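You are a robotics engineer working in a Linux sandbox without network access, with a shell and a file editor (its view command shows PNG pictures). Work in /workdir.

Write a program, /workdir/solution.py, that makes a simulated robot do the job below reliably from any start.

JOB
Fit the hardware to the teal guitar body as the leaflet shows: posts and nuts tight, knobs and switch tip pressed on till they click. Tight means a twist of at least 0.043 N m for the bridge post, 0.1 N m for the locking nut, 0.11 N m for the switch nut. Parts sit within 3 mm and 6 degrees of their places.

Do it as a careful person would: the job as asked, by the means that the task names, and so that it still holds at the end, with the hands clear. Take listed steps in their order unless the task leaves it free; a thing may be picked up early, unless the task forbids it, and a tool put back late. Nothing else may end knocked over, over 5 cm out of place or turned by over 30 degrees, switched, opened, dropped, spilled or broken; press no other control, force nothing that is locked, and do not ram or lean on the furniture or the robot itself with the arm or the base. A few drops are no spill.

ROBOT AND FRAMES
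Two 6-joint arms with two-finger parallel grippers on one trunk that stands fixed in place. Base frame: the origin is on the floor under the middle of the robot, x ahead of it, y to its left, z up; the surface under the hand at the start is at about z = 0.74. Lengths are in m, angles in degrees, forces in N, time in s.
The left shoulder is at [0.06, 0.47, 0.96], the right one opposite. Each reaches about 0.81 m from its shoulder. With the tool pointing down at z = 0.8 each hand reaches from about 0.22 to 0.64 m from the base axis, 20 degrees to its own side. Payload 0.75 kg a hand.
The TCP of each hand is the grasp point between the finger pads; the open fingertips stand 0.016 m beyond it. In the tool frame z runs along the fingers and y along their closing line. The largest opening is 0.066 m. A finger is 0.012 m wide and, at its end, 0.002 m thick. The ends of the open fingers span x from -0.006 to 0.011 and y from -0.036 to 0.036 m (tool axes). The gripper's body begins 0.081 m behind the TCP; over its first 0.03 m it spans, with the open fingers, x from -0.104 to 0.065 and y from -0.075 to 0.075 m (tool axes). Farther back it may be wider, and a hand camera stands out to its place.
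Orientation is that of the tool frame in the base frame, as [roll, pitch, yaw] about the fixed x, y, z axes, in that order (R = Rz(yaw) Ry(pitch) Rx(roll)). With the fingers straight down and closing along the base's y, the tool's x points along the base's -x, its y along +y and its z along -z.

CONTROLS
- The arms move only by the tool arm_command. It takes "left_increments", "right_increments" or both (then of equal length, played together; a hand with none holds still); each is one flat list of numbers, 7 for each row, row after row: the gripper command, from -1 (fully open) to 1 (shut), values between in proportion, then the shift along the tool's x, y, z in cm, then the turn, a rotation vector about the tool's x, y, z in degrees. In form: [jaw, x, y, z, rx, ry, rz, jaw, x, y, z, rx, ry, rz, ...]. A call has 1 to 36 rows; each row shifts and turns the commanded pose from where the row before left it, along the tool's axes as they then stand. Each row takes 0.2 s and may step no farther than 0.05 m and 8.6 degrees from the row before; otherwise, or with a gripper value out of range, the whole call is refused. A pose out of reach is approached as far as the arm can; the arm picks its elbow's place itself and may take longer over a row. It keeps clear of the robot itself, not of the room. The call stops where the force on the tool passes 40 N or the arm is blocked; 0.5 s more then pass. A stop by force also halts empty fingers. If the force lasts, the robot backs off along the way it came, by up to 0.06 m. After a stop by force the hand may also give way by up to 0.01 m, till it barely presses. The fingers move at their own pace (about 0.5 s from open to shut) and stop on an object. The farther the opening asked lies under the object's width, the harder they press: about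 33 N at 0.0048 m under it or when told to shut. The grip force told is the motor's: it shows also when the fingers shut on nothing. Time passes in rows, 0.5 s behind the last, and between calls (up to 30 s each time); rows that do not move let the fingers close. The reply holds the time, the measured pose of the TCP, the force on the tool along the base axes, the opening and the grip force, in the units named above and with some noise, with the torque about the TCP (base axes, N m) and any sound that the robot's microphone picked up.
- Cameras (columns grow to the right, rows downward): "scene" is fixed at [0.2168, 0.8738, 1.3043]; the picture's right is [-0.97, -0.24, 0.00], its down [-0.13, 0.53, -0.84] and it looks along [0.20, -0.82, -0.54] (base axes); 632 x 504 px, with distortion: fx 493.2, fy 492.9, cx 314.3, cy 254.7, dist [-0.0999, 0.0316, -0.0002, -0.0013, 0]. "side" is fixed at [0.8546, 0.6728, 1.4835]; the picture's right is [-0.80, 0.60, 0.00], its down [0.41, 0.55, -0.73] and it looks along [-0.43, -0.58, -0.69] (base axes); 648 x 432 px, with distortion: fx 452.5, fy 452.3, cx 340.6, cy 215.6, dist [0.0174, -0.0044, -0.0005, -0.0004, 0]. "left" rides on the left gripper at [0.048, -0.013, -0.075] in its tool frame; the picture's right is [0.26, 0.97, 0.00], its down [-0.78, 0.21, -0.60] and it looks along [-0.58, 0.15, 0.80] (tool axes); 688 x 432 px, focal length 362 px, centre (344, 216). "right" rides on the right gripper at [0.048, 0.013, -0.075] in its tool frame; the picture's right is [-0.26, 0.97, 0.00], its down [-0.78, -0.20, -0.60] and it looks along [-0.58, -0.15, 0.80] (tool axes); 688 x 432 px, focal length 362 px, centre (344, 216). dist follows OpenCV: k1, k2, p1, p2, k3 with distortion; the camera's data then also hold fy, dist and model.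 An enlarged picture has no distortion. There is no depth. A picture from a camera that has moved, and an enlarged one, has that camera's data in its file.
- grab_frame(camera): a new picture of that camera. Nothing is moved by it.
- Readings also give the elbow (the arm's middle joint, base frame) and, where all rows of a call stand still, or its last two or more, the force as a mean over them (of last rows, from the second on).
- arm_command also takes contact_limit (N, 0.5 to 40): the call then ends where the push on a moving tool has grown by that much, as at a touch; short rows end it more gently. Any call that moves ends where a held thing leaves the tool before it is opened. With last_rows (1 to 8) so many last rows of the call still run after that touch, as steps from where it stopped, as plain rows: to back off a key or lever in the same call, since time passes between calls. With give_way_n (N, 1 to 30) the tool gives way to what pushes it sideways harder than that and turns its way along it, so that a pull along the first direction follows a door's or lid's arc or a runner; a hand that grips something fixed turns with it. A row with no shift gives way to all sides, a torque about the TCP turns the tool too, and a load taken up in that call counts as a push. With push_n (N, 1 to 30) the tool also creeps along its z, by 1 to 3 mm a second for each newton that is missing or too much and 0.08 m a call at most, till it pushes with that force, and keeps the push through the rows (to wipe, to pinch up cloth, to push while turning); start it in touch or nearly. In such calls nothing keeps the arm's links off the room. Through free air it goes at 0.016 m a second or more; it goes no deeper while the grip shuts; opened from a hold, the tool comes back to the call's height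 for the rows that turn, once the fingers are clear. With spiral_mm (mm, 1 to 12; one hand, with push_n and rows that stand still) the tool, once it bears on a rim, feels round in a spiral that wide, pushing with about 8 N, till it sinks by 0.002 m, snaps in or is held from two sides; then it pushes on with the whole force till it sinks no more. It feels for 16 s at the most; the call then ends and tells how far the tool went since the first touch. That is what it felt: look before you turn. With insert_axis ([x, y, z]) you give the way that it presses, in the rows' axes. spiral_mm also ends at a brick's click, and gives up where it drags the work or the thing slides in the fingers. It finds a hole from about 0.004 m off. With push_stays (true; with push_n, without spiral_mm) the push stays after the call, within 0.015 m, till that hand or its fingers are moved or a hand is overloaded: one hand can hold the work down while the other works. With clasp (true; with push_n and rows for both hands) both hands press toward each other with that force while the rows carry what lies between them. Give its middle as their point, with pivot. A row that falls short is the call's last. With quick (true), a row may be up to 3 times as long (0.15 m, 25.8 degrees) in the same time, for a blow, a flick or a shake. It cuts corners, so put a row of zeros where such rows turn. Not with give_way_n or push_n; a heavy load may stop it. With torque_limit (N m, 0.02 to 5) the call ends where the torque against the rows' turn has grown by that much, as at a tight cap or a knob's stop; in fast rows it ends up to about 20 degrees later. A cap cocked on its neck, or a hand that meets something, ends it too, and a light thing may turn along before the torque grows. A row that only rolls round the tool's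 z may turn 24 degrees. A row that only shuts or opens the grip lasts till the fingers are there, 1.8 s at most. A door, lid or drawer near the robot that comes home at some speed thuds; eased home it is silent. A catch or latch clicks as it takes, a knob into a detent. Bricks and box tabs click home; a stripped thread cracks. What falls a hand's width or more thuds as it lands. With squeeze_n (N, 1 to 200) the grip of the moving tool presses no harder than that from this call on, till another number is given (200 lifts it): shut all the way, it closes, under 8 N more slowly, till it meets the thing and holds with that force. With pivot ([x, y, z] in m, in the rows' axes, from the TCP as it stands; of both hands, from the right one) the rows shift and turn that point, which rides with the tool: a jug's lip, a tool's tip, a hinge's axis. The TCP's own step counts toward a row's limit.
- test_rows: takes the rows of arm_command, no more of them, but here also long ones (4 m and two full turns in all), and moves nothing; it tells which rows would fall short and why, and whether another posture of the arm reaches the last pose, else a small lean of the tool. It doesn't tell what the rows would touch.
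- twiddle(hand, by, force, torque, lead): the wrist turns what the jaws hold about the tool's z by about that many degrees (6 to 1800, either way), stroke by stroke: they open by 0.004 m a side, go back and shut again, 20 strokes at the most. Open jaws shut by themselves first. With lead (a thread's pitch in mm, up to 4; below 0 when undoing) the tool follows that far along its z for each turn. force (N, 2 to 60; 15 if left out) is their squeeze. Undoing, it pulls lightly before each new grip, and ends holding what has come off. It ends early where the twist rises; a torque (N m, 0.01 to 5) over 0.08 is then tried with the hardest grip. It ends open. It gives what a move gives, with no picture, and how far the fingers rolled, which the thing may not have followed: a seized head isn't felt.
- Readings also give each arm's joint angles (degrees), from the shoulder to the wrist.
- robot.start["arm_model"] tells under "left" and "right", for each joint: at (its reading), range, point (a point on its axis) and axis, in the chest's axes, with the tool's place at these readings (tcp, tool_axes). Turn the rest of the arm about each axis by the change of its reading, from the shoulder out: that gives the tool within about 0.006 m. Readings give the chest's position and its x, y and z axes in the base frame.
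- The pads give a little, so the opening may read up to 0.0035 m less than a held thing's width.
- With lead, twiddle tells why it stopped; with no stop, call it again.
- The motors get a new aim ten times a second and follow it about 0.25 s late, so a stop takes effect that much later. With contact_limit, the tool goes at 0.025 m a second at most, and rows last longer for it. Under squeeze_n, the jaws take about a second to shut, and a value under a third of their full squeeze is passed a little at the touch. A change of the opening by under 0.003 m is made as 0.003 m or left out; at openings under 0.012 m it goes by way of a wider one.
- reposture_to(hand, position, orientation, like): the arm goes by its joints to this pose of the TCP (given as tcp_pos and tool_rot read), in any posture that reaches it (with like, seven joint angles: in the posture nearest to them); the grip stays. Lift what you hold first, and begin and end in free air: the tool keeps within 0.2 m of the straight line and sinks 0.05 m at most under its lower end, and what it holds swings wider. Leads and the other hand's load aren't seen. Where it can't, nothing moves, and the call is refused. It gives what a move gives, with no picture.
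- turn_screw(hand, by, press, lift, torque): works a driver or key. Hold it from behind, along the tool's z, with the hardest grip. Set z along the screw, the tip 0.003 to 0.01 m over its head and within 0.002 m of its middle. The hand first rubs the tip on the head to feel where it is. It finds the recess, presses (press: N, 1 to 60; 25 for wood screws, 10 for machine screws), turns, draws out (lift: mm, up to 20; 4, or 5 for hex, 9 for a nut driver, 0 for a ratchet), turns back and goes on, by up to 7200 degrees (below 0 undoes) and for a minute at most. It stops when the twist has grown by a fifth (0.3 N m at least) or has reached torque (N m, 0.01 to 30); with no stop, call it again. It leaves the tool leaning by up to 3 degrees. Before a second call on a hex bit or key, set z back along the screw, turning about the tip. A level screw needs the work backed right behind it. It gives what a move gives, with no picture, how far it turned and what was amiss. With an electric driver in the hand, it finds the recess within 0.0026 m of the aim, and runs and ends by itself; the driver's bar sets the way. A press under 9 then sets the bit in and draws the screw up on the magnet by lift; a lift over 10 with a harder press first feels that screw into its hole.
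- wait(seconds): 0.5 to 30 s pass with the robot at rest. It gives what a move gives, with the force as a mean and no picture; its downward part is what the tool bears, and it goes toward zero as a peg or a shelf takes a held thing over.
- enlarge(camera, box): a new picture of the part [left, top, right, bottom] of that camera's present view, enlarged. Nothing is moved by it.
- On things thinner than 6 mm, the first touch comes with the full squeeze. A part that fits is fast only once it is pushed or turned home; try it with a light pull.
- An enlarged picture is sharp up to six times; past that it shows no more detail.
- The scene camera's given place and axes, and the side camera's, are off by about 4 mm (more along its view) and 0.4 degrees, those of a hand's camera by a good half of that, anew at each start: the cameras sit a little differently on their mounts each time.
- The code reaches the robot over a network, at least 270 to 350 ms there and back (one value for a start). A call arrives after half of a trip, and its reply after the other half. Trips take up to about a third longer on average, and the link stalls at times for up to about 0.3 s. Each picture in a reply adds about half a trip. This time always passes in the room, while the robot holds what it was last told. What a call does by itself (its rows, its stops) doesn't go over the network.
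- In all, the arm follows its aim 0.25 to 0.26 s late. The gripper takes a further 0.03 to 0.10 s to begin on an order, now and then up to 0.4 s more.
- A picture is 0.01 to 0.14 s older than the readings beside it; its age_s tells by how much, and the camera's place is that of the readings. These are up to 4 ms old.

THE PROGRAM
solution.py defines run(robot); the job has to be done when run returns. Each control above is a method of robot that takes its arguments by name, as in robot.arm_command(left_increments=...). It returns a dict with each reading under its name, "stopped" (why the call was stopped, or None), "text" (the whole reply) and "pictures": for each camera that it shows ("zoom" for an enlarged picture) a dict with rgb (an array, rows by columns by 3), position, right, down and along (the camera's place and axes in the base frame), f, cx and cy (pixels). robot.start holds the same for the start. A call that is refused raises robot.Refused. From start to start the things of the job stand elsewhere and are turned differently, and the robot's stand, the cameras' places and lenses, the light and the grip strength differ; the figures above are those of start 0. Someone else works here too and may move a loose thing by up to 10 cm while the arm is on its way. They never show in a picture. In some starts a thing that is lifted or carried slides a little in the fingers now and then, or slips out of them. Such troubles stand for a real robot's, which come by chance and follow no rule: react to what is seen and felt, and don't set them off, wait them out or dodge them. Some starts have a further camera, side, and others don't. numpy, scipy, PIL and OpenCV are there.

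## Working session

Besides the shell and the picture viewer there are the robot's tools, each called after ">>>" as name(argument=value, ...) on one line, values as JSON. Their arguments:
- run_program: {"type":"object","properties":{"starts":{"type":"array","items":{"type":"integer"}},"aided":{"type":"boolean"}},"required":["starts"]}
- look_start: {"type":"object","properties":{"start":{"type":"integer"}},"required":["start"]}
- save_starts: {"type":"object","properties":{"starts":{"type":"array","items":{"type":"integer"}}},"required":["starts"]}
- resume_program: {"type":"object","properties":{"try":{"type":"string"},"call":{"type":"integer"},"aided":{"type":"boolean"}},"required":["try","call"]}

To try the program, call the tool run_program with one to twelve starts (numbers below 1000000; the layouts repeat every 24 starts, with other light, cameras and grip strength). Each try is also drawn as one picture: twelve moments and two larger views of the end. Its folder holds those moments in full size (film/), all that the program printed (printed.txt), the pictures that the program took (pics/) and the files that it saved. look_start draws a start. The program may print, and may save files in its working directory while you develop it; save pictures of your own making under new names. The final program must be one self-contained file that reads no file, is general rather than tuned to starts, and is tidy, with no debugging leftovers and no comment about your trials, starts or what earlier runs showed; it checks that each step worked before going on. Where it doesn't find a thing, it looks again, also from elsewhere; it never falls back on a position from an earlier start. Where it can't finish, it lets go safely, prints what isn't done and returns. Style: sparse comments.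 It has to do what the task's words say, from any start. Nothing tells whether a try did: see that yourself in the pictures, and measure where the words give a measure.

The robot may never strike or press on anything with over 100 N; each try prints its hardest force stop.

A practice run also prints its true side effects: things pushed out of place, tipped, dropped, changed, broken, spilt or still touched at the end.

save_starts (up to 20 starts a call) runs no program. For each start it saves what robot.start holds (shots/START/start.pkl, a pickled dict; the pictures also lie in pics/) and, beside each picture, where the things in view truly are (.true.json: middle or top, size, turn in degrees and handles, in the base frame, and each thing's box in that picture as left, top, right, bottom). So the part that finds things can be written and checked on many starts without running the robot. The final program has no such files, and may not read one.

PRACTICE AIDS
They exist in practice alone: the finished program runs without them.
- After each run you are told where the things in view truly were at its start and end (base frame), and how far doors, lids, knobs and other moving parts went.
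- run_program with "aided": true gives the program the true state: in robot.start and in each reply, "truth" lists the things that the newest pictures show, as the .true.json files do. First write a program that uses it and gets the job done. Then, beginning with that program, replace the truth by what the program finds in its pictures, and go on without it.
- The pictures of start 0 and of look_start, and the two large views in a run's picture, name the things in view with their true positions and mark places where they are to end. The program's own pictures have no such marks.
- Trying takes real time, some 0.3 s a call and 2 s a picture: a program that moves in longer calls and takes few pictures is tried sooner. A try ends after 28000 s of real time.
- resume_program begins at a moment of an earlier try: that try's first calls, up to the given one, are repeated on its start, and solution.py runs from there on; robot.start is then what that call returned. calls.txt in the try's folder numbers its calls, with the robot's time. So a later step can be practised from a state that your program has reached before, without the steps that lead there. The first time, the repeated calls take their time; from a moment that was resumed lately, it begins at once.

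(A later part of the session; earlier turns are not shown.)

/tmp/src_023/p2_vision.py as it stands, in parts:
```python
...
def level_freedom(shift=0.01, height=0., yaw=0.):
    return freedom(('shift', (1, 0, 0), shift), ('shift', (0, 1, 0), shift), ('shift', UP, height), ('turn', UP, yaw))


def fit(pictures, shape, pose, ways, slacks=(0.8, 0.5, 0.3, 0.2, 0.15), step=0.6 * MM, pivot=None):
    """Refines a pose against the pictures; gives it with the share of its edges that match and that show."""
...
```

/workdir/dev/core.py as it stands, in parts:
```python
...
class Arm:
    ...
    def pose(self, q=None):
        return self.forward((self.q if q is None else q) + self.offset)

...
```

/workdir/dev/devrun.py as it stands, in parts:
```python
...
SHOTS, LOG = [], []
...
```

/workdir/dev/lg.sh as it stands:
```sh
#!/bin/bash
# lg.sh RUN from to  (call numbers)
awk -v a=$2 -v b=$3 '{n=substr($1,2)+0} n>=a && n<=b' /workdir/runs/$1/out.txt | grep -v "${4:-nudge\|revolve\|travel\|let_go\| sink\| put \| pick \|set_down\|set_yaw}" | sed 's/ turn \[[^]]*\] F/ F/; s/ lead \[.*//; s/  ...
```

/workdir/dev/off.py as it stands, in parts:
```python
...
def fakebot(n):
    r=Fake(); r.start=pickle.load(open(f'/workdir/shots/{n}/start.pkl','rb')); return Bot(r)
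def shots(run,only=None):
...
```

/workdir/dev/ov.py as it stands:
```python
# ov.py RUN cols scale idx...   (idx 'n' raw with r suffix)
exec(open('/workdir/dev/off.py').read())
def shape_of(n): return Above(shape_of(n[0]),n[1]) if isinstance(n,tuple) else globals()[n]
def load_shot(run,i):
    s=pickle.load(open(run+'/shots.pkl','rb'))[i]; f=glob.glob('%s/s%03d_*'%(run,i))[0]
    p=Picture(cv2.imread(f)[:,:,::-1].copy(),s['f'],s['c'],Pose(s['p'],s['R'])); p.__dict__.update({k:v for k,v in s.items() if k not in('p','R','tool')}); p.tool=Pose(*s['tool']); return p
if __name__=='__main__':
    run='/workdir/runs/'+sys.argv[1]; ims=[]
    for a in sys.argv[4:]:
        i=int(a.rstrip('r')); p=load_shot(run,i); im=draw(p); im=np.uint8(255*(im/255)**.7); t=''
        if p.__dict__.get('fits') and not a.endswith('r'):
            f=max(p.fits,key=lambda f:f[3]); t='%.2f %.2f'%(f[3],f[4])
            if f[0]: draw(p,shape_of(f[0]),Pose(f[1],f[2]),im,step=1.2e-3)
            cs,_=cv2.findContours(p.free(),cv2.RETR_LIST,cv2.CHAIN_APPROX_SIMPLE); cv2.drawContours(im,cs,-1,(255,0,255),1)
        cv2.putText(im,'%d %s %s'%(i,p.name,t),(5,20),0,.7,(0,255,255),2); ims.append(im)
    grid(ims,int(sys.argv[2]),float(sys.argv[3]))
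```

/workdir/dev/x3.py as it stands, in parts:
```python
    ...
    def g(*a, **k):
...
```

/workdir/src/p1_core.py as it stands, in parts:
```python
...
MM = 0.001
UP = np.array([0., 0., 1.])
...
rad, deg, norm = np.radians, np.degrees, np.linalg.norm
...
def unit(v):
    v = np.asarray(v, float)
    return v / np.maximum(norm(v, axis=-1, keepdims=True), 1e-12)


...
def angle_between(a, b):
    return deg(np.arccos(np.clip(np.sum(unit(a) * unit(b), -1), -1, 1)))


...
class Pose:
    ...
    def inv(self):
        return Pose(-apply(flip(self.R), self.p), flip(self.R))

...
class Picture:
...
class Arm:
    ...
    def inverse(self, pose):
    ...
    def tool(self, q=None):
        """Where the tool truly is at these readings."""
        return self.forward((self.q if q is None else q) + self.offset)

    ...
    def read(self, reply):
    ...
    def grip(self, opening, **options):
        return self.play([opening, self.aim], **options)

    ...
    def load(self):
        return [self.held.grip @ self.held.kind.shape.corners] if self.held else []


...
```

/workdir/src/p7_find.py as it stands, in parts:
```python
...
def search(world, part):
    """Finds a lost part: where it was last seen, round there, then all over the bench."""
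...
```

```bash
cd /workdir; grep -h USAGE runs/029_*/out.txt; for s in 24 25 26 27 29 30 32 36 44; do echo "--- $s"; grep "=====\|GAVE\|Error\|None$" runs/029_start$s/out.txt | sed 's/===== //' | tr '\n' ' '; echo; done; tail -20 runs/029_start36/out.txt | cut -c1-200
```

```text
[1112 2060s] USAGE 342 MB 149 s
[1493 2717s] USAGE 338 MB 149 s
[1488 2821s] USAGE 411 MB 333 s
[550 900s] USAGE 607 MB 92 s
[1591 3227s] USAGE 535 MB 345 s
[1044 2122s] USAGE 395 MB 262 s
--- 24
[208 334s] POSTS [394 681s] POSTS [538 990s] SPACERS [797 1458s] SPACERS [1111 2055s] GAVE UP the spacer is not fitted 
--- 25
[207 342s] POSTS [384 697s] POSTS [541 1022s] SPACERS [568 1068s] SPACERS [598 1118s] TAILPIECES [657 1234s] NUTS [771 1480s] NUTS [891 1746s] BRIDGES [946 1841s] PICKUPS [986 1908s] PICKUPS [1016 1958s] RINGS [1175 2221s] RINGS [1232 2322s] GUARDS [1264 2372s] WASHERS [1318 2467s] SWITCH_NUTS     if NOW[0] > LIMIT: raise TimeoutError TimeoutError 
--- 26
[269 522s] bridge post None [269 522s] POSTS [423 825s] POSTS [636 1252s] SPACERS [669 1302s] SPACERS [699 1356s] TAILPIECES [754 1448s] NUTS [904 1757s] NUTS [996 1977s] BRIDGES [1052 2070s] PICKUPS [1089 2132s] PICKUPS [1117 2181s] RINGS [1152 2241s] RINGS [1178 2282s] GUARDS [1210 2330s] WASHERS     if NOW[0] > LIMIT: raise TimeoutError TimeoutError 
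--- 27
[209 327s] POSTS [371 646s] POSTS [486 906s] SPACERS [515 949s] SPACERS [555 1014s] TAILPIECES [620 1117s] NUTS [719 1344s] NUTS [825 1576s] BRIDGES [893 1685s] PICKUPS [941 1761s] PICKUPS [967 1803s] RINGS [998 1855s] RINGS [1029 1901s] GUARDS [1067 1957s] WASHERS [1122 2054s] SWITCH_NUTS [1321 2442s] KNOBS [1350 2485s] KNOBS [1378 2529s] KNOBS [1409 2574s] KNOBS [1439 2617s] TIPS 
--- 29
[254 453s] knob None [254 453s] POSTS [454 822s] POSTS [617 1131s] SPACERS [652 1182s] SPACERS [688 1234s] TAILPIECES [813 1464s] NUTS [1000 1819s] NUTS [1147 2130s] BRIDGES [1181 2181s] PICKUPS [1207 2222s] PICKUPS [1239 2272s] RINGS [1270 2324s] RINGS [1311 2400s] GUARDS [1337 2440s] WASHERS [1394 2542s] SWITCH_NUTS [1532 2854s] KNOBS [1570 2911s] KNOBS [1599 2954s] KNOBS [1631 3001s] KNOBS     if NOW[0] > LIMIT: raise TimeoutError TimeoutError 
--- 30
[268 494s] knob None [268 494s] POSTS [478 883s] POSTS [626 1176s] SPACERS [659 1224s] SPACERS [696 1278s] TAILPIECES [1488 2821s] GAVE UP the tailpiece is not fitted 
--- 32
[282 470s] bridge post None [282 470s] knob None [282 470s] POSTS [538 878s] GAVE UP the bridge post is not fitted 
--- 36
[208 336s] POSTS [375 689s] POSTS [529 1013s] SPACERS [558 1058s] SPACERS [584 1105s] TAILPIECES [645 1206s] NUTS [738 1426s] NUTS [845 1662s] BRIDGES [898 1754s] PICKUPS [925 1801s] PICKUPS [958 1857s] RINGS [1590 3225s] GAVE UP the pickup ring is not fitted 
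--- 44
[255 449s] knob None [255 449s] POSTS [423 770s] POSTS [539 1018s] SPACERS [574 1072s] SPACERS [600 1115s] TAILPIECES [1044 2122s] GAVE UP the tailpiece is not fitted 
[1576 3202s]   pick 25s  
[1576 3202s]   plan_place 0s  
[1577 3206s]     travel 4s  right q[ 12.  31. 103.   3.  52.  29.] open 44.3 sq 33
[1579 3209s]           nudge [-0.45 -0.26 -2.5 ] got [ 1.12  0.27 -1.42] strain [-1.95 -0.43 -0.96] F [ 2.2  1.1 -0.1]
[1580 3210s]           nudge [-1.57 -0.53 -2.5 ] got [-1.32 -0.82 -2.04] strain [-2.08 -0.48 -1.31] F [ 1.9  0.9 -0.6]
[1581 3212s]           nudge [-0.   0.  -2.5] got [ 0.1  -0.07 -2.71] strain [-2.34 -0.53 -1.44] F [0.7 0.8 1.3]
[1582 3213s]           nudge [-0.   0.  -2.5] got [-0.48 -0.28 -3.52] strain [-2.34 -0.54 -1.43] F [-0.1  0.6  0.9]
[1583 3214s]           nudge [ 0.   0.  -2.5] got [-1.03 -0.06 -3.9 ] strain [-0.6  -0.14 -0.43] F [-0.2  0.2  1.7]
[1584 3216s]           nudge [ 1.16  0.7  -5.  ] got [ 2.83  0.49 -5.48] strain [-0.13  0.53  0.  ] F [-3.4 -0.9  0.9]
[1585 3217s]           nudge [-1.67  0.21 -0.74] got [-0.42  0.02  0.47] strain [-0.28  1.16  0.  ] F [-2.7 -1.   0.7]
[1586 3218s]           nudge [-1.25  0.19 -1.21] got [-0.11  0.29  0.73] strain [-0.3   1.23  0.  ] F [-1.9 -0.9 -0.5]
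[1587 3219s]           nudge [-1.14 -0.1  -1.94] got [ 0.65  0.69 -1.04] strain [-2.37  0.39 -0.97] F [ 2.5 -0.4 -0.6]
[1588 3221s]           nudge [-1.79 -0.78 -0.9 ] got [-2.41 -0.59 -1.28] strain [-1.74 -0.38 -0.77] F [ 3.6  0.5 -0.5]
[1588 3221s]     sink 13s  
[1589 3222s]     let_go 1s  
[1590 3225s]   lay_down 22s  
[1590 3225s] fit_part TROUBLE the pickup ring is not fitted
[1590 3225s] GAVE UP the pickup ring is not fitted
[1591 3227s] travel 3s  right q[  5. -10.  95.  -0.  85.   0.] open 60.3 sq 0
[1591 3227s] USAGE 535 MB 345 s
```

```bash
cd /workdir; dev/lg.sh 029_start32 282 380 | cut -c1-190
```

```text
[282 470s] finger guard (array([ 553.82, -336.8 , 755.35]), 0)
[282 470s] pickup ring (array([ 415.96, -298.33, 744.75]), 0)
[282 470s] pickup ring (array([ 673.32, -326.68, 743.93]), 0)
[282 470s] pickup (array([ 301.43, -515.5 , 754.11]), 0)
[282 470s] pickup (array([ 268.72, -339.03, 754. ]), 0)
[282 470s] tailpiece (array([ 438.56, -454.26, 748.47]), 0)
[282 470s] bridge (array([ 348.32, -382.69, 745.33]), 0)
[282 470s] bridge post (array([275.64, 297.51, 748.18]), 89)
[282 470s] bridge post None
[282 470s] spacer (array([699.65, 295.85, 743.67]), 1)
[282 470s] spacer (array([442.81, 407.51, 747.27]), 89)
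[282 470s] locking nut (array([607.36, 357.04, 745.97]), 178)
[282 470s] locking nut (array([391.32, 262.79, 756.63]), 0)
[282 470s] knob (array([390.79, 332.61, 757.96]), 0)
[282 470s] knob (array([595.96, 291.48, 748.08]), 0)
[282 470s] knob (array([256.46, 370.84, 747.57]), 179)
[282 470s] knob None
[282 470s] switch tip (array([653.55, 254.87, 744.33]), 88)
[282 470s] switch washer (array([433.55, 260.78, 759.28]), 0)
[282 470s] switch nut (array([491.55, 260.37, 761.38]), 0)
[282 470s] ===== POSTS
[282 470s] plan_take 0s (left, P[264.6 297.6 748. ] t89.1 y-0.5, P[-10.5 0. 16.2] t105.0 y180.0, 0.0158) bridge post
[285 481s] spot 0s (P[264.8 297.5 748. ] t89.1 y-0.4, 0.3925) s0 was P[264.6 297.6 748. ] t89.1 y-0.5
[290 490s] home 6s miss [-0.83 1.32 0.37]
[293 493s] check_load 0s 0.2942 s1 grip [11.78 -0. -1.91] axis [-0.97 0. -0.26] q[ 33. 18. 126. 9. 48. 24.] open 14.4 sq 34
[293 493s] plan_place 0s Place(P[408. 157.1 790.7] t56.0 y-90.0) 
[295 499s] aim_by 6s [0. 0. 0.] s1
[296 499s] check_load 0s 0.3753 s2 grip [10.47 -0.11 -2.51] axis [-0.97 0. -0.25] q[ 37. 29. 99. 20. 42. -69.] open 14.4 sq 33
[299 504s] home 3s miss [ 0.5 -0.29 0.35]
[304 511s] spot 0s (P[407.4 156. 790.7] t56.0 y-85.7, 0.4549) s3 was P[408. 157.1 790.7] t56.0 y-90.0
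[304 511s] plan_take 0s (left, P[407.4 156. 790.7] t56.0 y-85.7, P[-2. 0. 23.5] t157.5 y180.0, 0.0158) bridge post
[307 517s] spot 0s (P[408.2 156.7 790.7] t56.0 y-85.9, 0.4972) s4 was P[407.4 156. 790.7] t56.0 y-85.7
[312 525s] home 6s miss [ 0.23 -1.03 0.21]
[315 528s] check_load 0s 0.495 s5 grip [ 3.71 -0.18 4.73] axis [-0.4 0. -0.92] q[ 51. 54. 52. -20. 101. -35.] open 14.4 sq 33
[315 528s] plan_place 0s Place(P[474.3 22.2 783.6] t0.0 y-0.5) 
[318 535s] aim_by 7s [-0.07 0.49 0. ] s6
[319 535s] check_load 0s 0.4794 s7 grip [ 3.68 -0.16 4.81] axis [-0.4 0. -0.92] q[ 53. 51. 57. -24. 59. 62.] open 14.4 sq 33
[322 540s] home 3s miss [0.22 0.29 0.48]
[326 545s] settle 0s 0.0001145 
[328 551s] bear -3.0 got [ 1.59 -0.52 6.19] z 796.9 F [ 1. -0.6 -2.6]
[329 552s] start_thread 7s 
[331 555s] lift_off 3s 
[333 559s] recover 4s 
[333 559s] plan_place 0s Place(P[474.3 22.2 783.6] t0.0 y-0.5) 
[336 565s] aim_by 6s [-0.02 0.46 0. ] s8
[337 565s] check_load 0s 0.5108 s9 grip [ 4.02 -0.18 4.94] axis [-0.4 0. -0.92] q[ 54. 52. 56. -23. 59. 63.] open 14.4 sq 32
[340 570s] home 3s miss [-0.51 0.12 1.11]
[343 574s] settle 0s 0.0002 
[345 580s] bear -3.0 got [ 2.16 -0.39 5.92] z 796.6 F [ 0.2 -1.1 -1.9]
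[346 581s] start_thread 7s 
[348 584s] lift_off 3s 
[350 587s] recover 4s 
[350 587s] plan_place 0s Place(P[474.3 22.2 783.6] t0.0 y-0.5) 
[353 594s] aim_by 6s [0.11 0.62 0. ] s10
[354 594s] check_load 0s 0.5053 s11 grip [ 4.43 -0.16 4.93] axis [-0.4 0. -0.92] q[ 54. 51. 57. -23. 59. 62.] open 14.4 sq 33
[357 599s] home 3s miss [-0.49 0.13 -0.59]
[361 604s] settle 0s -0.0007519 
[363 607s] bear -3.0 got [ 1.31 -1.5 7.22] z 798.1 F [ 4.3 -5. -2.6]
[364 608s] start_thread 4s 
[366 611s] lift_off 3s 
[368 614s] recover 4s 
[368 614s] plan_place 0s Place(P[474.3 22.2 783.6] t0.0 y-0.5) 
[371 617s] aim_by 3s [0.08 0.78 0. ] s12
[372 617s] check_load 0s 0.5128 s13 grip [ 4.48 -0.16 4.83] axis [-0.4 0. -0.91] q[ 54. 51. 57. -24. 59. 62.] open 14.4 sq 33
```

```bash
cd /workdir; cat dev/tr.py; python dev/tr.py 029_start32 "bridge post" 282 380 | cut -c1-200 | tail -60
```

```text
# usage: tr.py RUN name lo hi : true pose changes of things
import pickle,sys
L=pickle.load(open('/workdir/runs/%s/log.pkl'%sys.argv[1],'rb')); lo,hi=map(int,sys.argv[3:5]) if len(sys.argv)>3 else (0,99999); last=None
for e in L:
    w=[(tuple(x.get('centre',())),tuple(x.get('foot_top_z',())),x.get('yaw')) for x in e['r'].get('truth',[]) if sys.argv[2] in x['name']]
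    if w and w!=last:
        if lo<=e['n']<=hi: print(e['n'],e['name'],[x for x in w if not last or x not in last])
        last=w
291 arm_command [((0.276, 0.297, 0.749), (0.74, 0.758), 90.0)]
292 arm_command [((0.278, 0.296, 0.781), (0.772, 0.79), 91.0)]
294 arm_command [((0.412, 0.149, 0.811), (0.797, 0.824), 77.0)]
295 reposture_to [((0.412, 0.15, 0.811), (0.797, 0.824), 77.0)]
297 arm_command [((0.411, 0.153, 0.806), (0.793, 0.82), 77.0)]
298 arm_command [((0.411, 0.154, 0.802), (0.788, 0.815), 79.0)]
299 arm_command [((0.41, 0.153, 0.798), (0.784, 0.811), 79.0)]
300 arm_command [((0.41, 0.153, 0.797), (0.783, 0.81), 79.0)]
301 arm_command [((0.41, 0.153, 0.797), (0.783, 0.811), 79.0)]
302 arm_command [((0.41, 0.153, 0.797), (0.783, 0.811), 70.0)]
314 arm_command [((0.411, 0.152, 0.827), (0.813, 0.841), 70.0)]
316 arm_command [((0.477, 0.027, 0.814), (0.803, 0.825), 166.0)]
320 arm_command [((0.475, 0.026, 0.809), (0.798, 0.82), 166.0)]
321 arm_command [((0.476, 0.025, 0.805), (0.794, 0.816), 166.0)]
322 arm_command [((0.476, 0.026, 0.803), (0.792, 0.814), 165.0)]
323 arm_command [((0.477, 0.026, 0.801), (0.789, 0.812), 165.0)]
324 arm_command [((0.477, 0.026, 0.798), (0.787, 0.81), 166.0)]
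325 arm_command [((0.477, 0.026, 0.797), (0.786, 0.809), 166.0)]
326 arm_command [((0.477, 0.026, 0.797), (0.786, 0.808), 166.0)]
327 arm_command [((0.476, 0.025, 0.795), (0.784, 0.806), 46.0)]
328 arm_command [((0.477, 0.025, 0.801), (0.79, 0.812), 46.0)]
329 arm_command [((0.478, 0.024, 0.802), (0.791, 0.813), 46.0)]
330 arm_command [((0.478, 0.025, 0.802), (0.791, 0.813), 46.0)]
331 arm_command [((0.479, 0.025, 0.815), (0.804, 0.826), 46.0)]
332 reposture_to [((0.48, 0.025, 0.816), (0.805, 0.827), 46.0)]
333 arm_command [((0.481, 0.026, 0.847), (0.836, 0.859), 46.0)]
334 arm_command [((0.475, 0.026, 0.812), (0.801, 0.823), 166.0)]
335 reposture_to [((0.475, 0.025, 0.812), (0.801, 0.823), 166.0)]
338 arm_command [((0.475, 0.025, 0.809), (0.798, 0.821), 166.0)]
339 arm_command [((0.475, 0.026, 0.802), (0.791, 0.813), 166.0)]
340 arm_command [((0.477, 0.026, 0.803), (0.791, 0.814), 166.0)]
341 arm_command [((0.477, 0.026, 0.801), (0.789, 0.812), 166.0)]
342 arm_command [((0.477, 0.025, 0.799), (0.787, 0.81), 166.0)]
343 arm_command [((0.477, 0.025, 0.797), (0.786, 0.809), 166.0)]
344 arm_command [((0.476, 0.026, 0.795), (0.784, 0.806), 46.0)]
345 arm_command [((0.478, 0.025, 0.801), (0.79, 0.812), 46.0)]
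346 arm_command [((0.478, 0.026, 0.801), (0.79, 0.812), 46.0)]
348 arm_command [((0.479, 0.026, 0.813), (0.802, 0.824), 46.0)]
349 reposture_to [((0.48, 0.026, 0.814), (0.803, 0.825), 46.0)]
350 arm_command [((0.48, 0.028, 0.845), (0.834, 0.856), 46.0)]
351 arm_command [((0.476, 0.025, 0.813), (0.802, 0.824), 166.0)]
355 arm_command [((0.476, 0.026, 0.81), (0.799, 0.821), 166.0)]
356 arm_command [((0.477, 0.025, 0.806), (0.795, 0.818), 166.0)]
357 arm_command [((0.477, 0.026, 0.804), (0.793, 0.815), 166.0)]
360 arm_command [((0.476, 0.027, 0.799), (0.787, 0.81), 166.0)]
361 arm_command [((0.476, 0.027, 0.797), (0.785, 0.808), 166.0)]
362 arm_command [((0.476, 0.027, 0.795), (0.784, 0.806), 166.0)]
363 arm_command [((0.477, 0.026, 0.802), (0.791, 0.814), 166.0)]
366 arm_command [((0.476, 0.026, 0.814), (0.802, 0.825), 166.0)]
367 reposture_to [((0.476, 0.026, 0.814), (0.803, 0.825), 166.0)]
368 arm_command [((0.475, 0.026, 0.845), (0.834, 0.857), 166.0)]
369 arm_command [((0.476, 0.025, 0.813), (0.801, 0.824), 166.0)]
370 reposture_to [((0.476, 0.025, 0.812), (0.801, 0.824), 166.0)]
372 enlarge [((0.476, 0.025, 0.813), (0.801, 0.824), 166.0)]
373 arm_command [((0.475, 0.028, 0.808), (0.796, 0.819), 166.0)]
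374 arm_command [((0.477, 0.026, 0.804), (0.793, 0.815), 166.0)]
378 arm_command [((0.477, 0.026, 0.803), (0.792, 0.814), 166.0)]
379 arm_command [((0.477, 0.025, 0.805), (0.794, 0.816), 166.0)]
380 arm_command [((0.476, 0.025, 0.805), (0.794, 0.816), 167.0)]
```

```bash
cd /workdir; python dev/ov.py 029_start32 3 0.65 0 1 2 3 4 5 7 7r 6
```

```text
(no output)
```

View /workdir/pics/t.png

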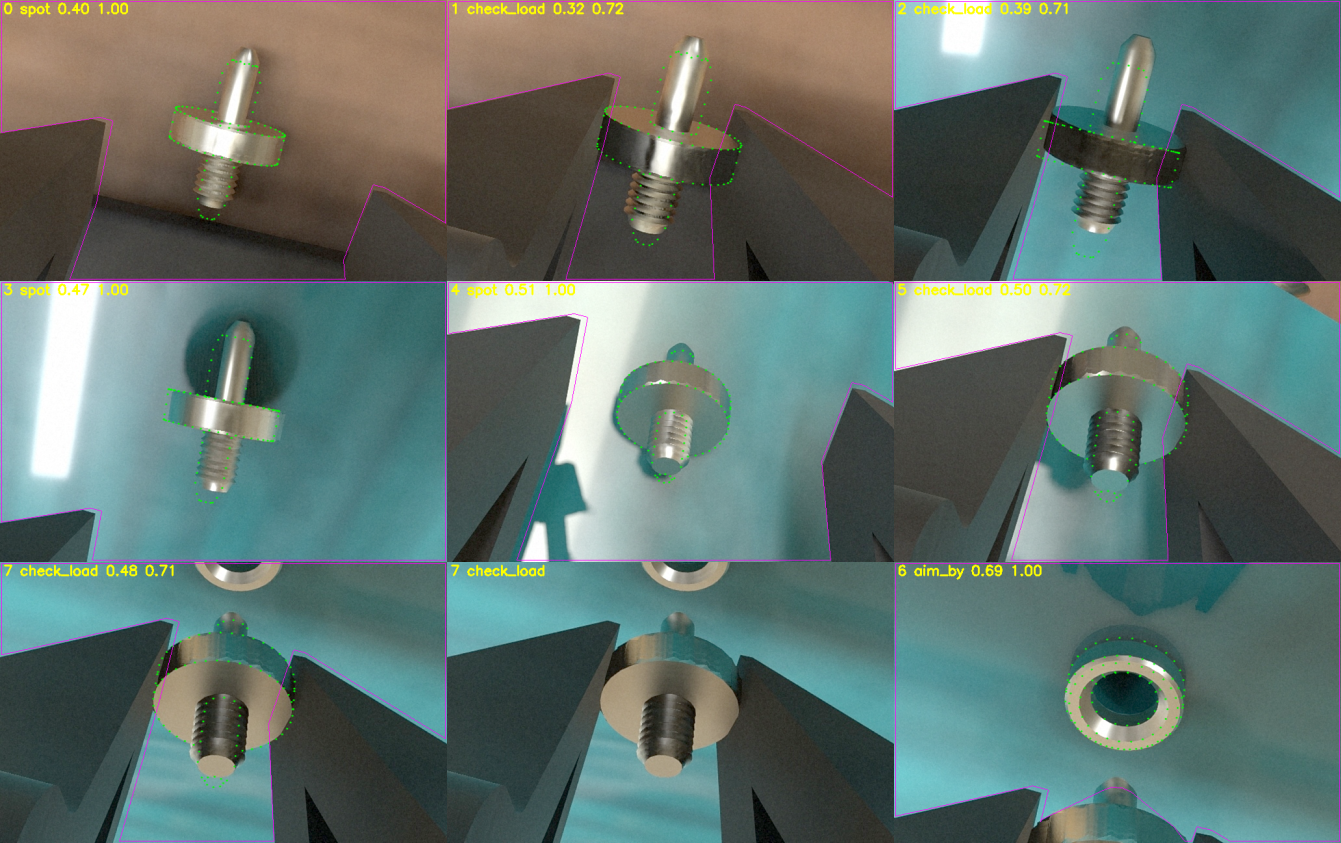

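```bash
cd /workdir; dev/lg.sh 029_start24 538 860 | grep -v "examine\|hunt\|confirm" | cut -c1-190; python dev/tr.py 029_start24 "spacer" 538 860 | cut -c1-200 | head -60
```

```text
[538 990s] spot 0s (P[454.4 74. 784.6] t0.0 y0.0, 0.7492) s27 was P[454.5 74.2 784.7] t0.0 y0.0
[538 990s] screw 144s 
[538 990s] fit_part 309s 
[538 990s] ===== SPACERS
[538 990s] plan_take 0s (left, P[765.8 295.2 742. ] t2.6 y-7.4, P[-9.6 0. 18.3] t135.0 y180.0, 0.014) spacer
[541 1002s] spot 0s (P[765. 295.7 742. ] t2.6 y-7.4, 0.5526) s28 was P[765.8 295.2 742. ] t2.6 y-7.4
[546 1010s] home 6s miss [-0.21 0.4 -0.36]
[550 1017s] recover 5s 
[732 1344s] search TROUBLE the spacer is nowhere to be seen
[734 1350s] recover 6s 
[768 1413s] search 63s 
[768 1413s] plan_take 0s spacer
[768 1413s] plan_take 0s (left, P[417.8 313.6 751.1] t0.3 y11.2, P[ 1.2 0. 19.9] t172.5 y180.0, 0.014) spacer
[771 1422s] spot 0s (P[417.8 313.5 751.1] t0.3 y11.2, 0.7126) s142 was P[417.8 313.6 751.1] t0.3 y11.2
[775 1428s] home 5s miss [-0.18 0.34 0.23]
[778 1432s] check_load 0s 0.7707 s143 grip [1.01 0.24 2.49] axis [-0.14 -0. -0.99] q[ 25. 21. 116. -6. 37. 46.] open 12.9 sq 24
[778 1432s] plan_place 0s Place(P[533.9 116.6 789.7] t0.0 y-0.6) 
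[781 1437s] aim_by 5s [-1.26 1.3 0. ] s144
[782 1437s] check_load 0s 0.7997 s145 grip [1.03 0.28 2.73] axis [-0.13 -0. -0.99] q[37. 52. 47. -0. 73. 11.] open 12.9 sq 23
[785 1443s] home 3s miss [ 0.06 0.09 -0.68]
[793 1453s] settle 0s 0.0005887 
[797 1458s] spot 0s (P[532.7 117.5 789.7] t0.0 y-30.0, 0.4966) s146 was P[532.7 117.9 789.7] t0.0 y-30.0
[797 1458s] fit_part 468s 
[797 1458s] ===== SPACERS
[797 1458s] plan_take 0s spacer
[799 1463s] recover 4s 
[815 1496s] search 33s 
[815 1496s] plan_take 0s spacer
[817 1501s] recover 5s 
[819 1504s] search 4s 
[819 1504s] plan_take 0s spacer
[821 1508s] recover 4s 
[845 1551s] search 43s 
[845 1551s] plan_take 0s spacer
[847 1556s] recover 5s 
547 arm_command [((0.827, 0.29, 0.744), (0.74, 0.748), 10.0)]
776 arm_command [((0.414, 0.316, 0.754), (0.75, 0.758), 58.0)]
777 arm_command [((0.414, 0.316, 0.786), (0.782, 0.79), 57.0)]
779 arm_command [((0.53, 0.107, 0.834), (0.83, 0.838), 16.0)]
780 reposture_to [((0.53, 0.108, 0.834), (0.83, 0.838), 16.0)]
781 enlarge [((0.531, 0.107, 0.834), (0.83, 0.838), 16.0)]
783 arm_command [((0.529, 0.121, 0.827), (0.823, 0.832), 16.0)]
784 arm_command [((0.529, 0.122, 0.822), (0.818, 0.826), 16.0)]
785 arm_command [((0.53, 0.121, 0.821), (0.817, 0.825), 16.0)]
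786 arm_command [((0.529, 0.122, 0.817), (0.813, 0.821), 16.0)]
787 arm_command [((0.529, 0.121, 0.815), (0.811, 0.819), 16.0)]
788 arm_command [((0.529, 0.121, 0.812), (0.807, 0.816), 16.0)]
789 arm_command [((0.529, 0.121, 0.809), (0.804, 0.813), 16.0)]
790 arm_command [((0.529, 0.121, 0.805), (0.801, 0.81), 16.0)]
791 arm_command [((0.529, 0.122, 0.8), (0.796, 0.804), 16.0)]
792 arm_command [((0.529, 0.121, 0.795), (0.79, 0.799), 16.0)]
793 arm_command [((0.529, 0.121, 0.794), (0.79, 0.798), 15.0)]
794 arm_command [((0.53, 0.121, 0.794), (0.79, 0.798), 15.0)]
```

```bash
cd /workdir; cat > dev/picks.py <<'E'
# statistics of picks: spot with free height against the measured grip
exec(open('/workdir/dev/ov.py').read().split("if __name__")[0])
import re
KINDS={k.name:k for k in globals().values() if isinstance(k,Kind)}
def picks(run):
    L=open(run+'/out.txt').read().split('\n'); S=pickle.load(open(run+'/shots.pkl','rb')); out=[]; cur=None
    for l in L:
        if ' plan_take ' in l and '(' in l: cur=dict(kind=KINDS[l.rsplit(') ',1)[1].strip()],line=l)
        elif cur and ' spot ' in l and 'spot' not in cur: cur['spot']=int(re.search(r' s(\d+) was',l)[1])
        elif cur and ' home ' in l and 'miss' in l and 'TROUBLE' not in l: cur['miss']=np.array(re.search(r'miss \[([^\]]*)\]',l)[1].split(),float)
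        elif cur and ' check_load ' in l and 'grip' in l and 'load' not in cur: cur['load']=int(re.search(r' s(\d+) grip',l)[1]); cur['call']=int(l[1:].split()[0])
        elif cur and ' pick ' in l: cur['ok']='TROUBLE' not in l; cur['why']=l; out.append(cur); cur=None
    return out,S
def shot(run,S,i):
    s=S[i]; p=Picture(cv2.imread(glob.glob('%s/s%03d_*'%(run,i))[0])[:,:,::-1].copy(),s['f'],s['c'],Pose(s['p'],s['R'])); p.__dict__.update({k:v for k,v in s.items() if k not in('p','R','tool')}); p.tool=Pose(*s['tool']); return p
if __name__=='__main__':
  for run in sys.argv[1:]:
    P,S=picks(run); LOG=pickle.load(open(run+'/log.pkl','rb'))
    for c in P:
        if 'spot' not in c: continue
        k=c['kind']; p=shot(run,S,c['spot']); f=max([f for f in p.fits if f[0]],key=lambda f:f[3]); pose=Pose(f[1],f[2]); mid=pose@(UP*k.shape.height/2)
        ray=unit(mid-p.pose.p)
        alts=[fit([p],k.shape,pose+ray*d*MM,level_freedom(4*MM,3*MM,6),(0.7,0.5,0.3,0.2),pivot=mid) for d in (0,-3,3)]
        free,m,_=max(alts,key=lambda a:a[1]); d=(free@(UP*k.shape.height/2)-mid)
        sh=np.array([.06,.47 if p.side=='left' else -.47,0]); r=unit((mid-sh)*(1,1,0))
        txt='%s %-12s s%3d d%.2f lean%2.0f view%2.0f m%.2f>%.2f vis: r%5.1f z%5.1f'%(run[-2:],k.name[:12],c['spot'],norm((mid-sh)[:2]),angle_between(p.tool.axis,-UP),angle_between(ray,-UP),f[3],m,d@r/MM,d[2]/MM)
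        if 'load' in c:
            q=shot(run,S,c['load']); g=max(q.fits,key=lambda f:f[3]); grip=q.tool.inv@Pose(g[1],g[2])
            b=fakebot(int(run[-2:])%24); arm=getattr(b,p.side); arm.offset=arm.inverse(q.tool)-q.q
            e=[e for e in LOG if e['n']==c['call']-2][0]; tool=arm.tool(e['qs'][p.side=='right'])
            d=tool@grip@(UP*k.shape.height/2)-mid; y=tool.R[:,1]; d-=y*(d@y)
            txt+=' | grip m%.2f r%5.1f z%5.1f'%(g[3],d@r/MM,d[2]/MM)
        else: txt+=' | '+c['why'].split('TROUBLE')[-1][:30]
        print(txt,flush=True)
E
export OMP_NUM_THREADS=1; python dev/picks.py runs/029_start{24,25,26,27,29} > /tmp/a.txt 2>&1 & python dev/picks.py runs/029_start{30,32,36,44} > /tmp/b.txt 2>&1; wait; cat /tmp/a.txt /tmp/b.txt | awk '{k=$1 $2 $3; n[k]++; if(n[k]<=6) print}' > /tmp/c.txt; wc -l /tmp/c.txt; grep "view[5-9][0-9]\|d0.6[5-9]\|d0.7" /tmp/c.txt
```

```text
152 /tmp/c.txt
24 bridge post  s 19 d0.49 lean40 view50 m0.63>0.64 vis: r  0.4 z -0.4 | grip m0.82 r  0.2 z -0.4
24 spacer       s 28 d0.73 lean46 view58 m0.56>0.59 vis: r  2.7 z -1.5 |  the fingers missed the spacer
25 tailpiece    s 38 d0.67 lean45 view15 m0.46>0.72 vis: r -0.4 z  2.4 | grip m0.77 r  5.8 z  2.4
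26 spacer       s 69 d0.68 lean39 view48 m0.69>0.70 vis: r  1.3 z -1.2 | grip m0.77 r  1.2 z -1.5
26 spacer       s 74 d0.60 lean37 view52 m0.63>0.64 vis: r  0.8 z -0.8 | grip m0.70 r  0.4 z -0.8
26 pickup ring  s124 d0.36 lean30 view53 m0.66>0.67 vis: r -0.1 z -0.2 | grip m0.57 r -1.5 z -0.2
27 spacer       s 29 d0.57 lean37 view51 m0.59>0.59 vis: r  0.2 z -0.3 | grip m0.75 r  0.1 z  0.5
27 locking nut  s 44 d0.69 lean30 view44 m0.63>0.64 vis: r  0.3 z -0.4 | grip m0.73 r  0.1 z  2.5
27 pickup ring  s 83 d0.50 lean30 view52 m0.62>0.62 vis: r -0.0 z -0.1 | grip m0.60 r -0.0 z -0.2
27 finger guard s 93 d0.66 lean38 view12 m0.90>0.90 vis: r  0.0 z  0.1 | grip m0.86 r -0.0 z  0.4
27 switch tip   s137 d0.66 lean36 view11 m0.82>0.82 vis: r  0.1 z -0.5 | grip m0.81 r -0.8 z -0.1
29 tailpiece    s 30 d0.63 lean37 view53 m0.39>0.51 vis: r  1.2 z -1.7 | grip m0.45 r -1.0 z-13.5
29 locking nut  s 62 d0.72 lean42 view57 m0.48>0.50 vis: r -2.2 z  1.3 | grip m0.63 r -1.2 z  0.5
29 locking nut  s 71 d0.69 lean35 view50 m0.56>0.57 vis: r -0.1 z  0.1 | grip m0.74 r  0.3 z  0.1
30 bridge post  s 15 d0.65 lean22 view36 m0.59>0.61 vis: r  0.6 z -1.1 | grip m0.79 r  0.2 z -1.3
30 tailpiece    s242 d0.66 lean39 view52 m0.14>0.14 vis: r  1.6 z -1.2 |  the fingers missed the tailpi
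36 spacer       s 38 d0.66 lean30 view44 m0.58>0.66 vis: r  2.0 z -2.0 | grip m0.80 r  1.8 z -2.1
44 tailpiece    s 28 d0.72 lean45 view57 m0.17>0.47 vis: r  2.9 z -2.4 |  the tailpiece is not where it
44 tailpiece    s 32 d0.72 lean45 view56 m0.44>0.45 vis: r  0.6 z -0.4 |  the fingers missed the tailpi
44 tailpiece    s 36 d0.72 lean44 view58 m0.45>0.45 vis: r  0.1 z -0.0 |  the fingers missed the tailpi
44 tailpiece    s 40 d0.72 lean45 view56 m0.44>0.45 vis: r  0.4 z -0.3 |  the fingers missed the tailpi
44 tailpiece    s 44 d0.72 lean45 view56 m0.46>0.46 vis: r  0.0 z -0.0 |  the fingers missed the tailpi
44 tailpiece    s 48 d0.72 lean44 view57 m0.43>0.46 vis: r  0.5 z -0.3 | grip m0.51 r -0.5 z -0.9
```

```bash
cd /workdir; python - <<'E'
import re,numpy as np,collections
D=collections.defaultdict(list)
for l in open('/tmp/c.txt'):
    m=re.search(r'^\d+ (.{12}).*vis: r *(\S+) z *(\S+) \| grip m(\S+) r *(\S+) z *(\S+)',l)
    if m: D[m[1]].append([float(x) for x in m.groups()[1:]])
for k,v in D.items():
    v=np.array(v); print(k,len(v),'grip z: med %.1f mad %.1f | vis z med %.1f | resid med %.1f mad %.1f max %.1f'%(np.median(v[:,4]),np.mean(abs(v[:,4])),np.median(v[:,1]),np.median(v[:,4]-v[:,1]),np.mean(abs(v[:,4]-v[:,1])),abs(v[:,4]-v[:,1]).max()))
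E
grep "missed\|not where\|hand\b" /tmp/c.txt | grep -v "^44"; grep "washer\|switch nut" /tmp/c.txt
```

```text
bridge post  36 grip z: med -0.1 mad 0.5 | vis z med -0.7 | resid med 0.4 mad 0.9 max 3.2
spacer       15 grip z: med -0.4 mad 0.7 | vis z med -0.3 | resid med 0.0 mad 0.4 max 1.8
tailpiece    13 grip z: med -0.5 mad 1.8 | vis z med 0.5 | resid med -1.0 mad 2.0 max 11.8
locking nut  12 grip z: med -0.2 mad 0.7 | vis z med 0.1 | resid med -0.3 mad 0.6 max 2.9
bridge       9 grip z: med -0.6 mad 0.6 | vis z med 0.3 | resid med -0.6 mad 0.7 max 1.8
pickup       11 grip z: med 0.0 mad 0.4 | vis z med -0.1 | resid med 0.2 mad 0.4 max 0.9
pickup ring  18 grip z: med -0.2 mad 0.6 | vis z med 0.1 | resid med -0.1 mad 0.4 max 1.7
finger guard 4 grip z: med 0.1 mad 0.8 | vis z med -0.3 | resid med 0.2 mad 0.2 max 0.5
switch washe 7 grip z: med 0.2 mad 0.4 | vis z med 0.1 | resid med 0.1 mad 0.5 max 1.7
switch nut   6 grip z: med -0.1 mad 0.4 | vis z med -0.5 | resid med 0.1 mad 0.4 max 1.2
knob         7 grip z: med 0.3 mad 0.3 | vis z med 0.0 | resid med 0.1 mad 0.2 max 0.5
switch tip   2 grip z: med -0.3 mad 0.3 | vis z med -0.8 | resid med 0.5 mad 0.5 max 0.5
24 spacer       s 28 d0.73 lean46 view58 m0.56>0.59 vis: r  2.7 z -1.5 |  the fingers missed the spacer
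25 switch nut   s339 d0.59 lean 7 view15 m0.13>0.14 vis: r -0.0 z  2.5 |  the fingers missed the switch
30 tailpiece    s242 d0.66 lean39 view52 m0.14>0.14 vis: r  1.6 z -1.2 |  the fingers missed the tailpi
30 tailpiece    s251 d0.61 lean15 view34 m0.16>0.18 vis: r  1.4 z -1.8 |  the fingers missed the tailpi
30 tailpiece    s268 d0.50 lean 0 view18 m0.14>0.13 vis: r -1.0 z  2.5 |  the fingers missed the tailpi
36 bridge post  s 15 d0.44 lean24 view10 m0.46>0.47 vis: r -0.1 z  1.0 |  the bridge post is not where 
25 switch nut   s140 d0.51 lean 0 view22 m0.78>0.79 vis: r  0.1 z -0.2 | grip m0.71 r -0.3 z -0.1
25 switch nut   s144 d0.55 lean15 view33 m0.71>0.72 vis: r  0.4 z -0.6 | grip m0.65 r -0.1 z -0.8
25 switch nut   s339 d0.59 lean 7 view15 m0.13>0.14 vis: r -0.0 z  2.5 |  the fingers missed the switch
27 switch nut   s108 d0.51 lean 1 view21 m0.79>0.79 vis: r  0.1 z -0.1 | grip m0.70 r -0.6 z -0.1
27 switch nut   s112 d0.54 lean15 view31 m0.72>0.73 vis: r  0.4 z -0.6 | grip m0.69 r  0.1 z -0.5
29 switch nut   s131 d0.53 lean15 view34 m0.73>0.73 vis: r  0.3 z -0.4 | grip m0.70 r  0.0 z  0.8
29 switch nut   s135 d0.51 lean 1 view24 m0.69>0.70 vis: r  0.2 z -0.5 | grip m0.61 r -0.0 z  0.1
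```

```bash
cd /workdir; dev/lg.sh 029_start26 1210 1420 | grep -v "examine\|hunt\|confirm" | cut -c1-190; python dev/tr.py 029_start26 "washer" 1210 2600 | cut -c1-200 | head -70
```

```text
[1210 2330s] spot 0s (P[408.8 -29.7 797.5] t0.0 y-89.5, 0.8988) s139 was P[408.9 -29.8 797.5] t0.0 y-89.5
[1210 2330s] fit_part 48s 
[1210 2330s] ===== WASHERS
[1210 2330s] plan_take 0s (left, P[476.3 316.3 758. ] t0.0 y-15.0, P[ 3.3 0. 16.5] t180.0 y180.0, 0.034) switch washer
[1214 2341s] spot 0s (P[476.7 316.3 758.1] t0.0 y-15.0, 0.7873) s140 was P[476.3 316.3 758. ] t0.0 y-15.0
[1217 2346s] home 3s miss [-0.67 -0.59 -0.54]
[1220 2350s] check_load 0s 0.8275 s141 grip [-0.38 0. -2.69] axis [-0.02 -0.01 -1. ] q[20. 31. 97. 0. 49. 5.] open 32.0 sq 10
[1220 2350s] plan_place 0s Place(P[328. 0. 740.5] t0.0 y0.0) 
[1221 2355s] >> arm_command stopped in row 13 (left hand): the held thing left the tool; the commanded pose is now the measured one
[1222 2356s] aim_by TROUBLE the arm was stopped on its way
[1225 2361s] recover 5s 
1218 arm_command [((0.484, 0.315, 0.759), (0.758, 0.76), -89.0)]
1219 arm_command [((0.484, 0.315, 0.789), (0.788, 0.791), -89.0)]
1221 arm_command [((0.406, 0.038, 0.796), (0.788, 0.805), -81.0)]
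```

```bash
cd /workdir; ls; wc -l src/*.py; ls runs | tail -15
```

```text
__pycache__
a.txt
dev
pics
runs
shots
solution.py
src
start0
states
   420 src/p1_core.py
   242 src/p2_vision.py
   101 src/p3_models.py
   161 src/p4_calibrate.py
   200 src/p5_world.py
   137 src/p6_motion.py
   228 src/p7_find.py
   246 src/p8_plan.py
   381 src/p9_skills.py
   152 src/pA_job.py
  2268 total
028_start10
028_start12
028_start17
028_start18
028_start19
028_start20
029_start24
029_start25
029_start26
029_start27
029_start29
029_start30
029_start32
029_start36
029_start44
```

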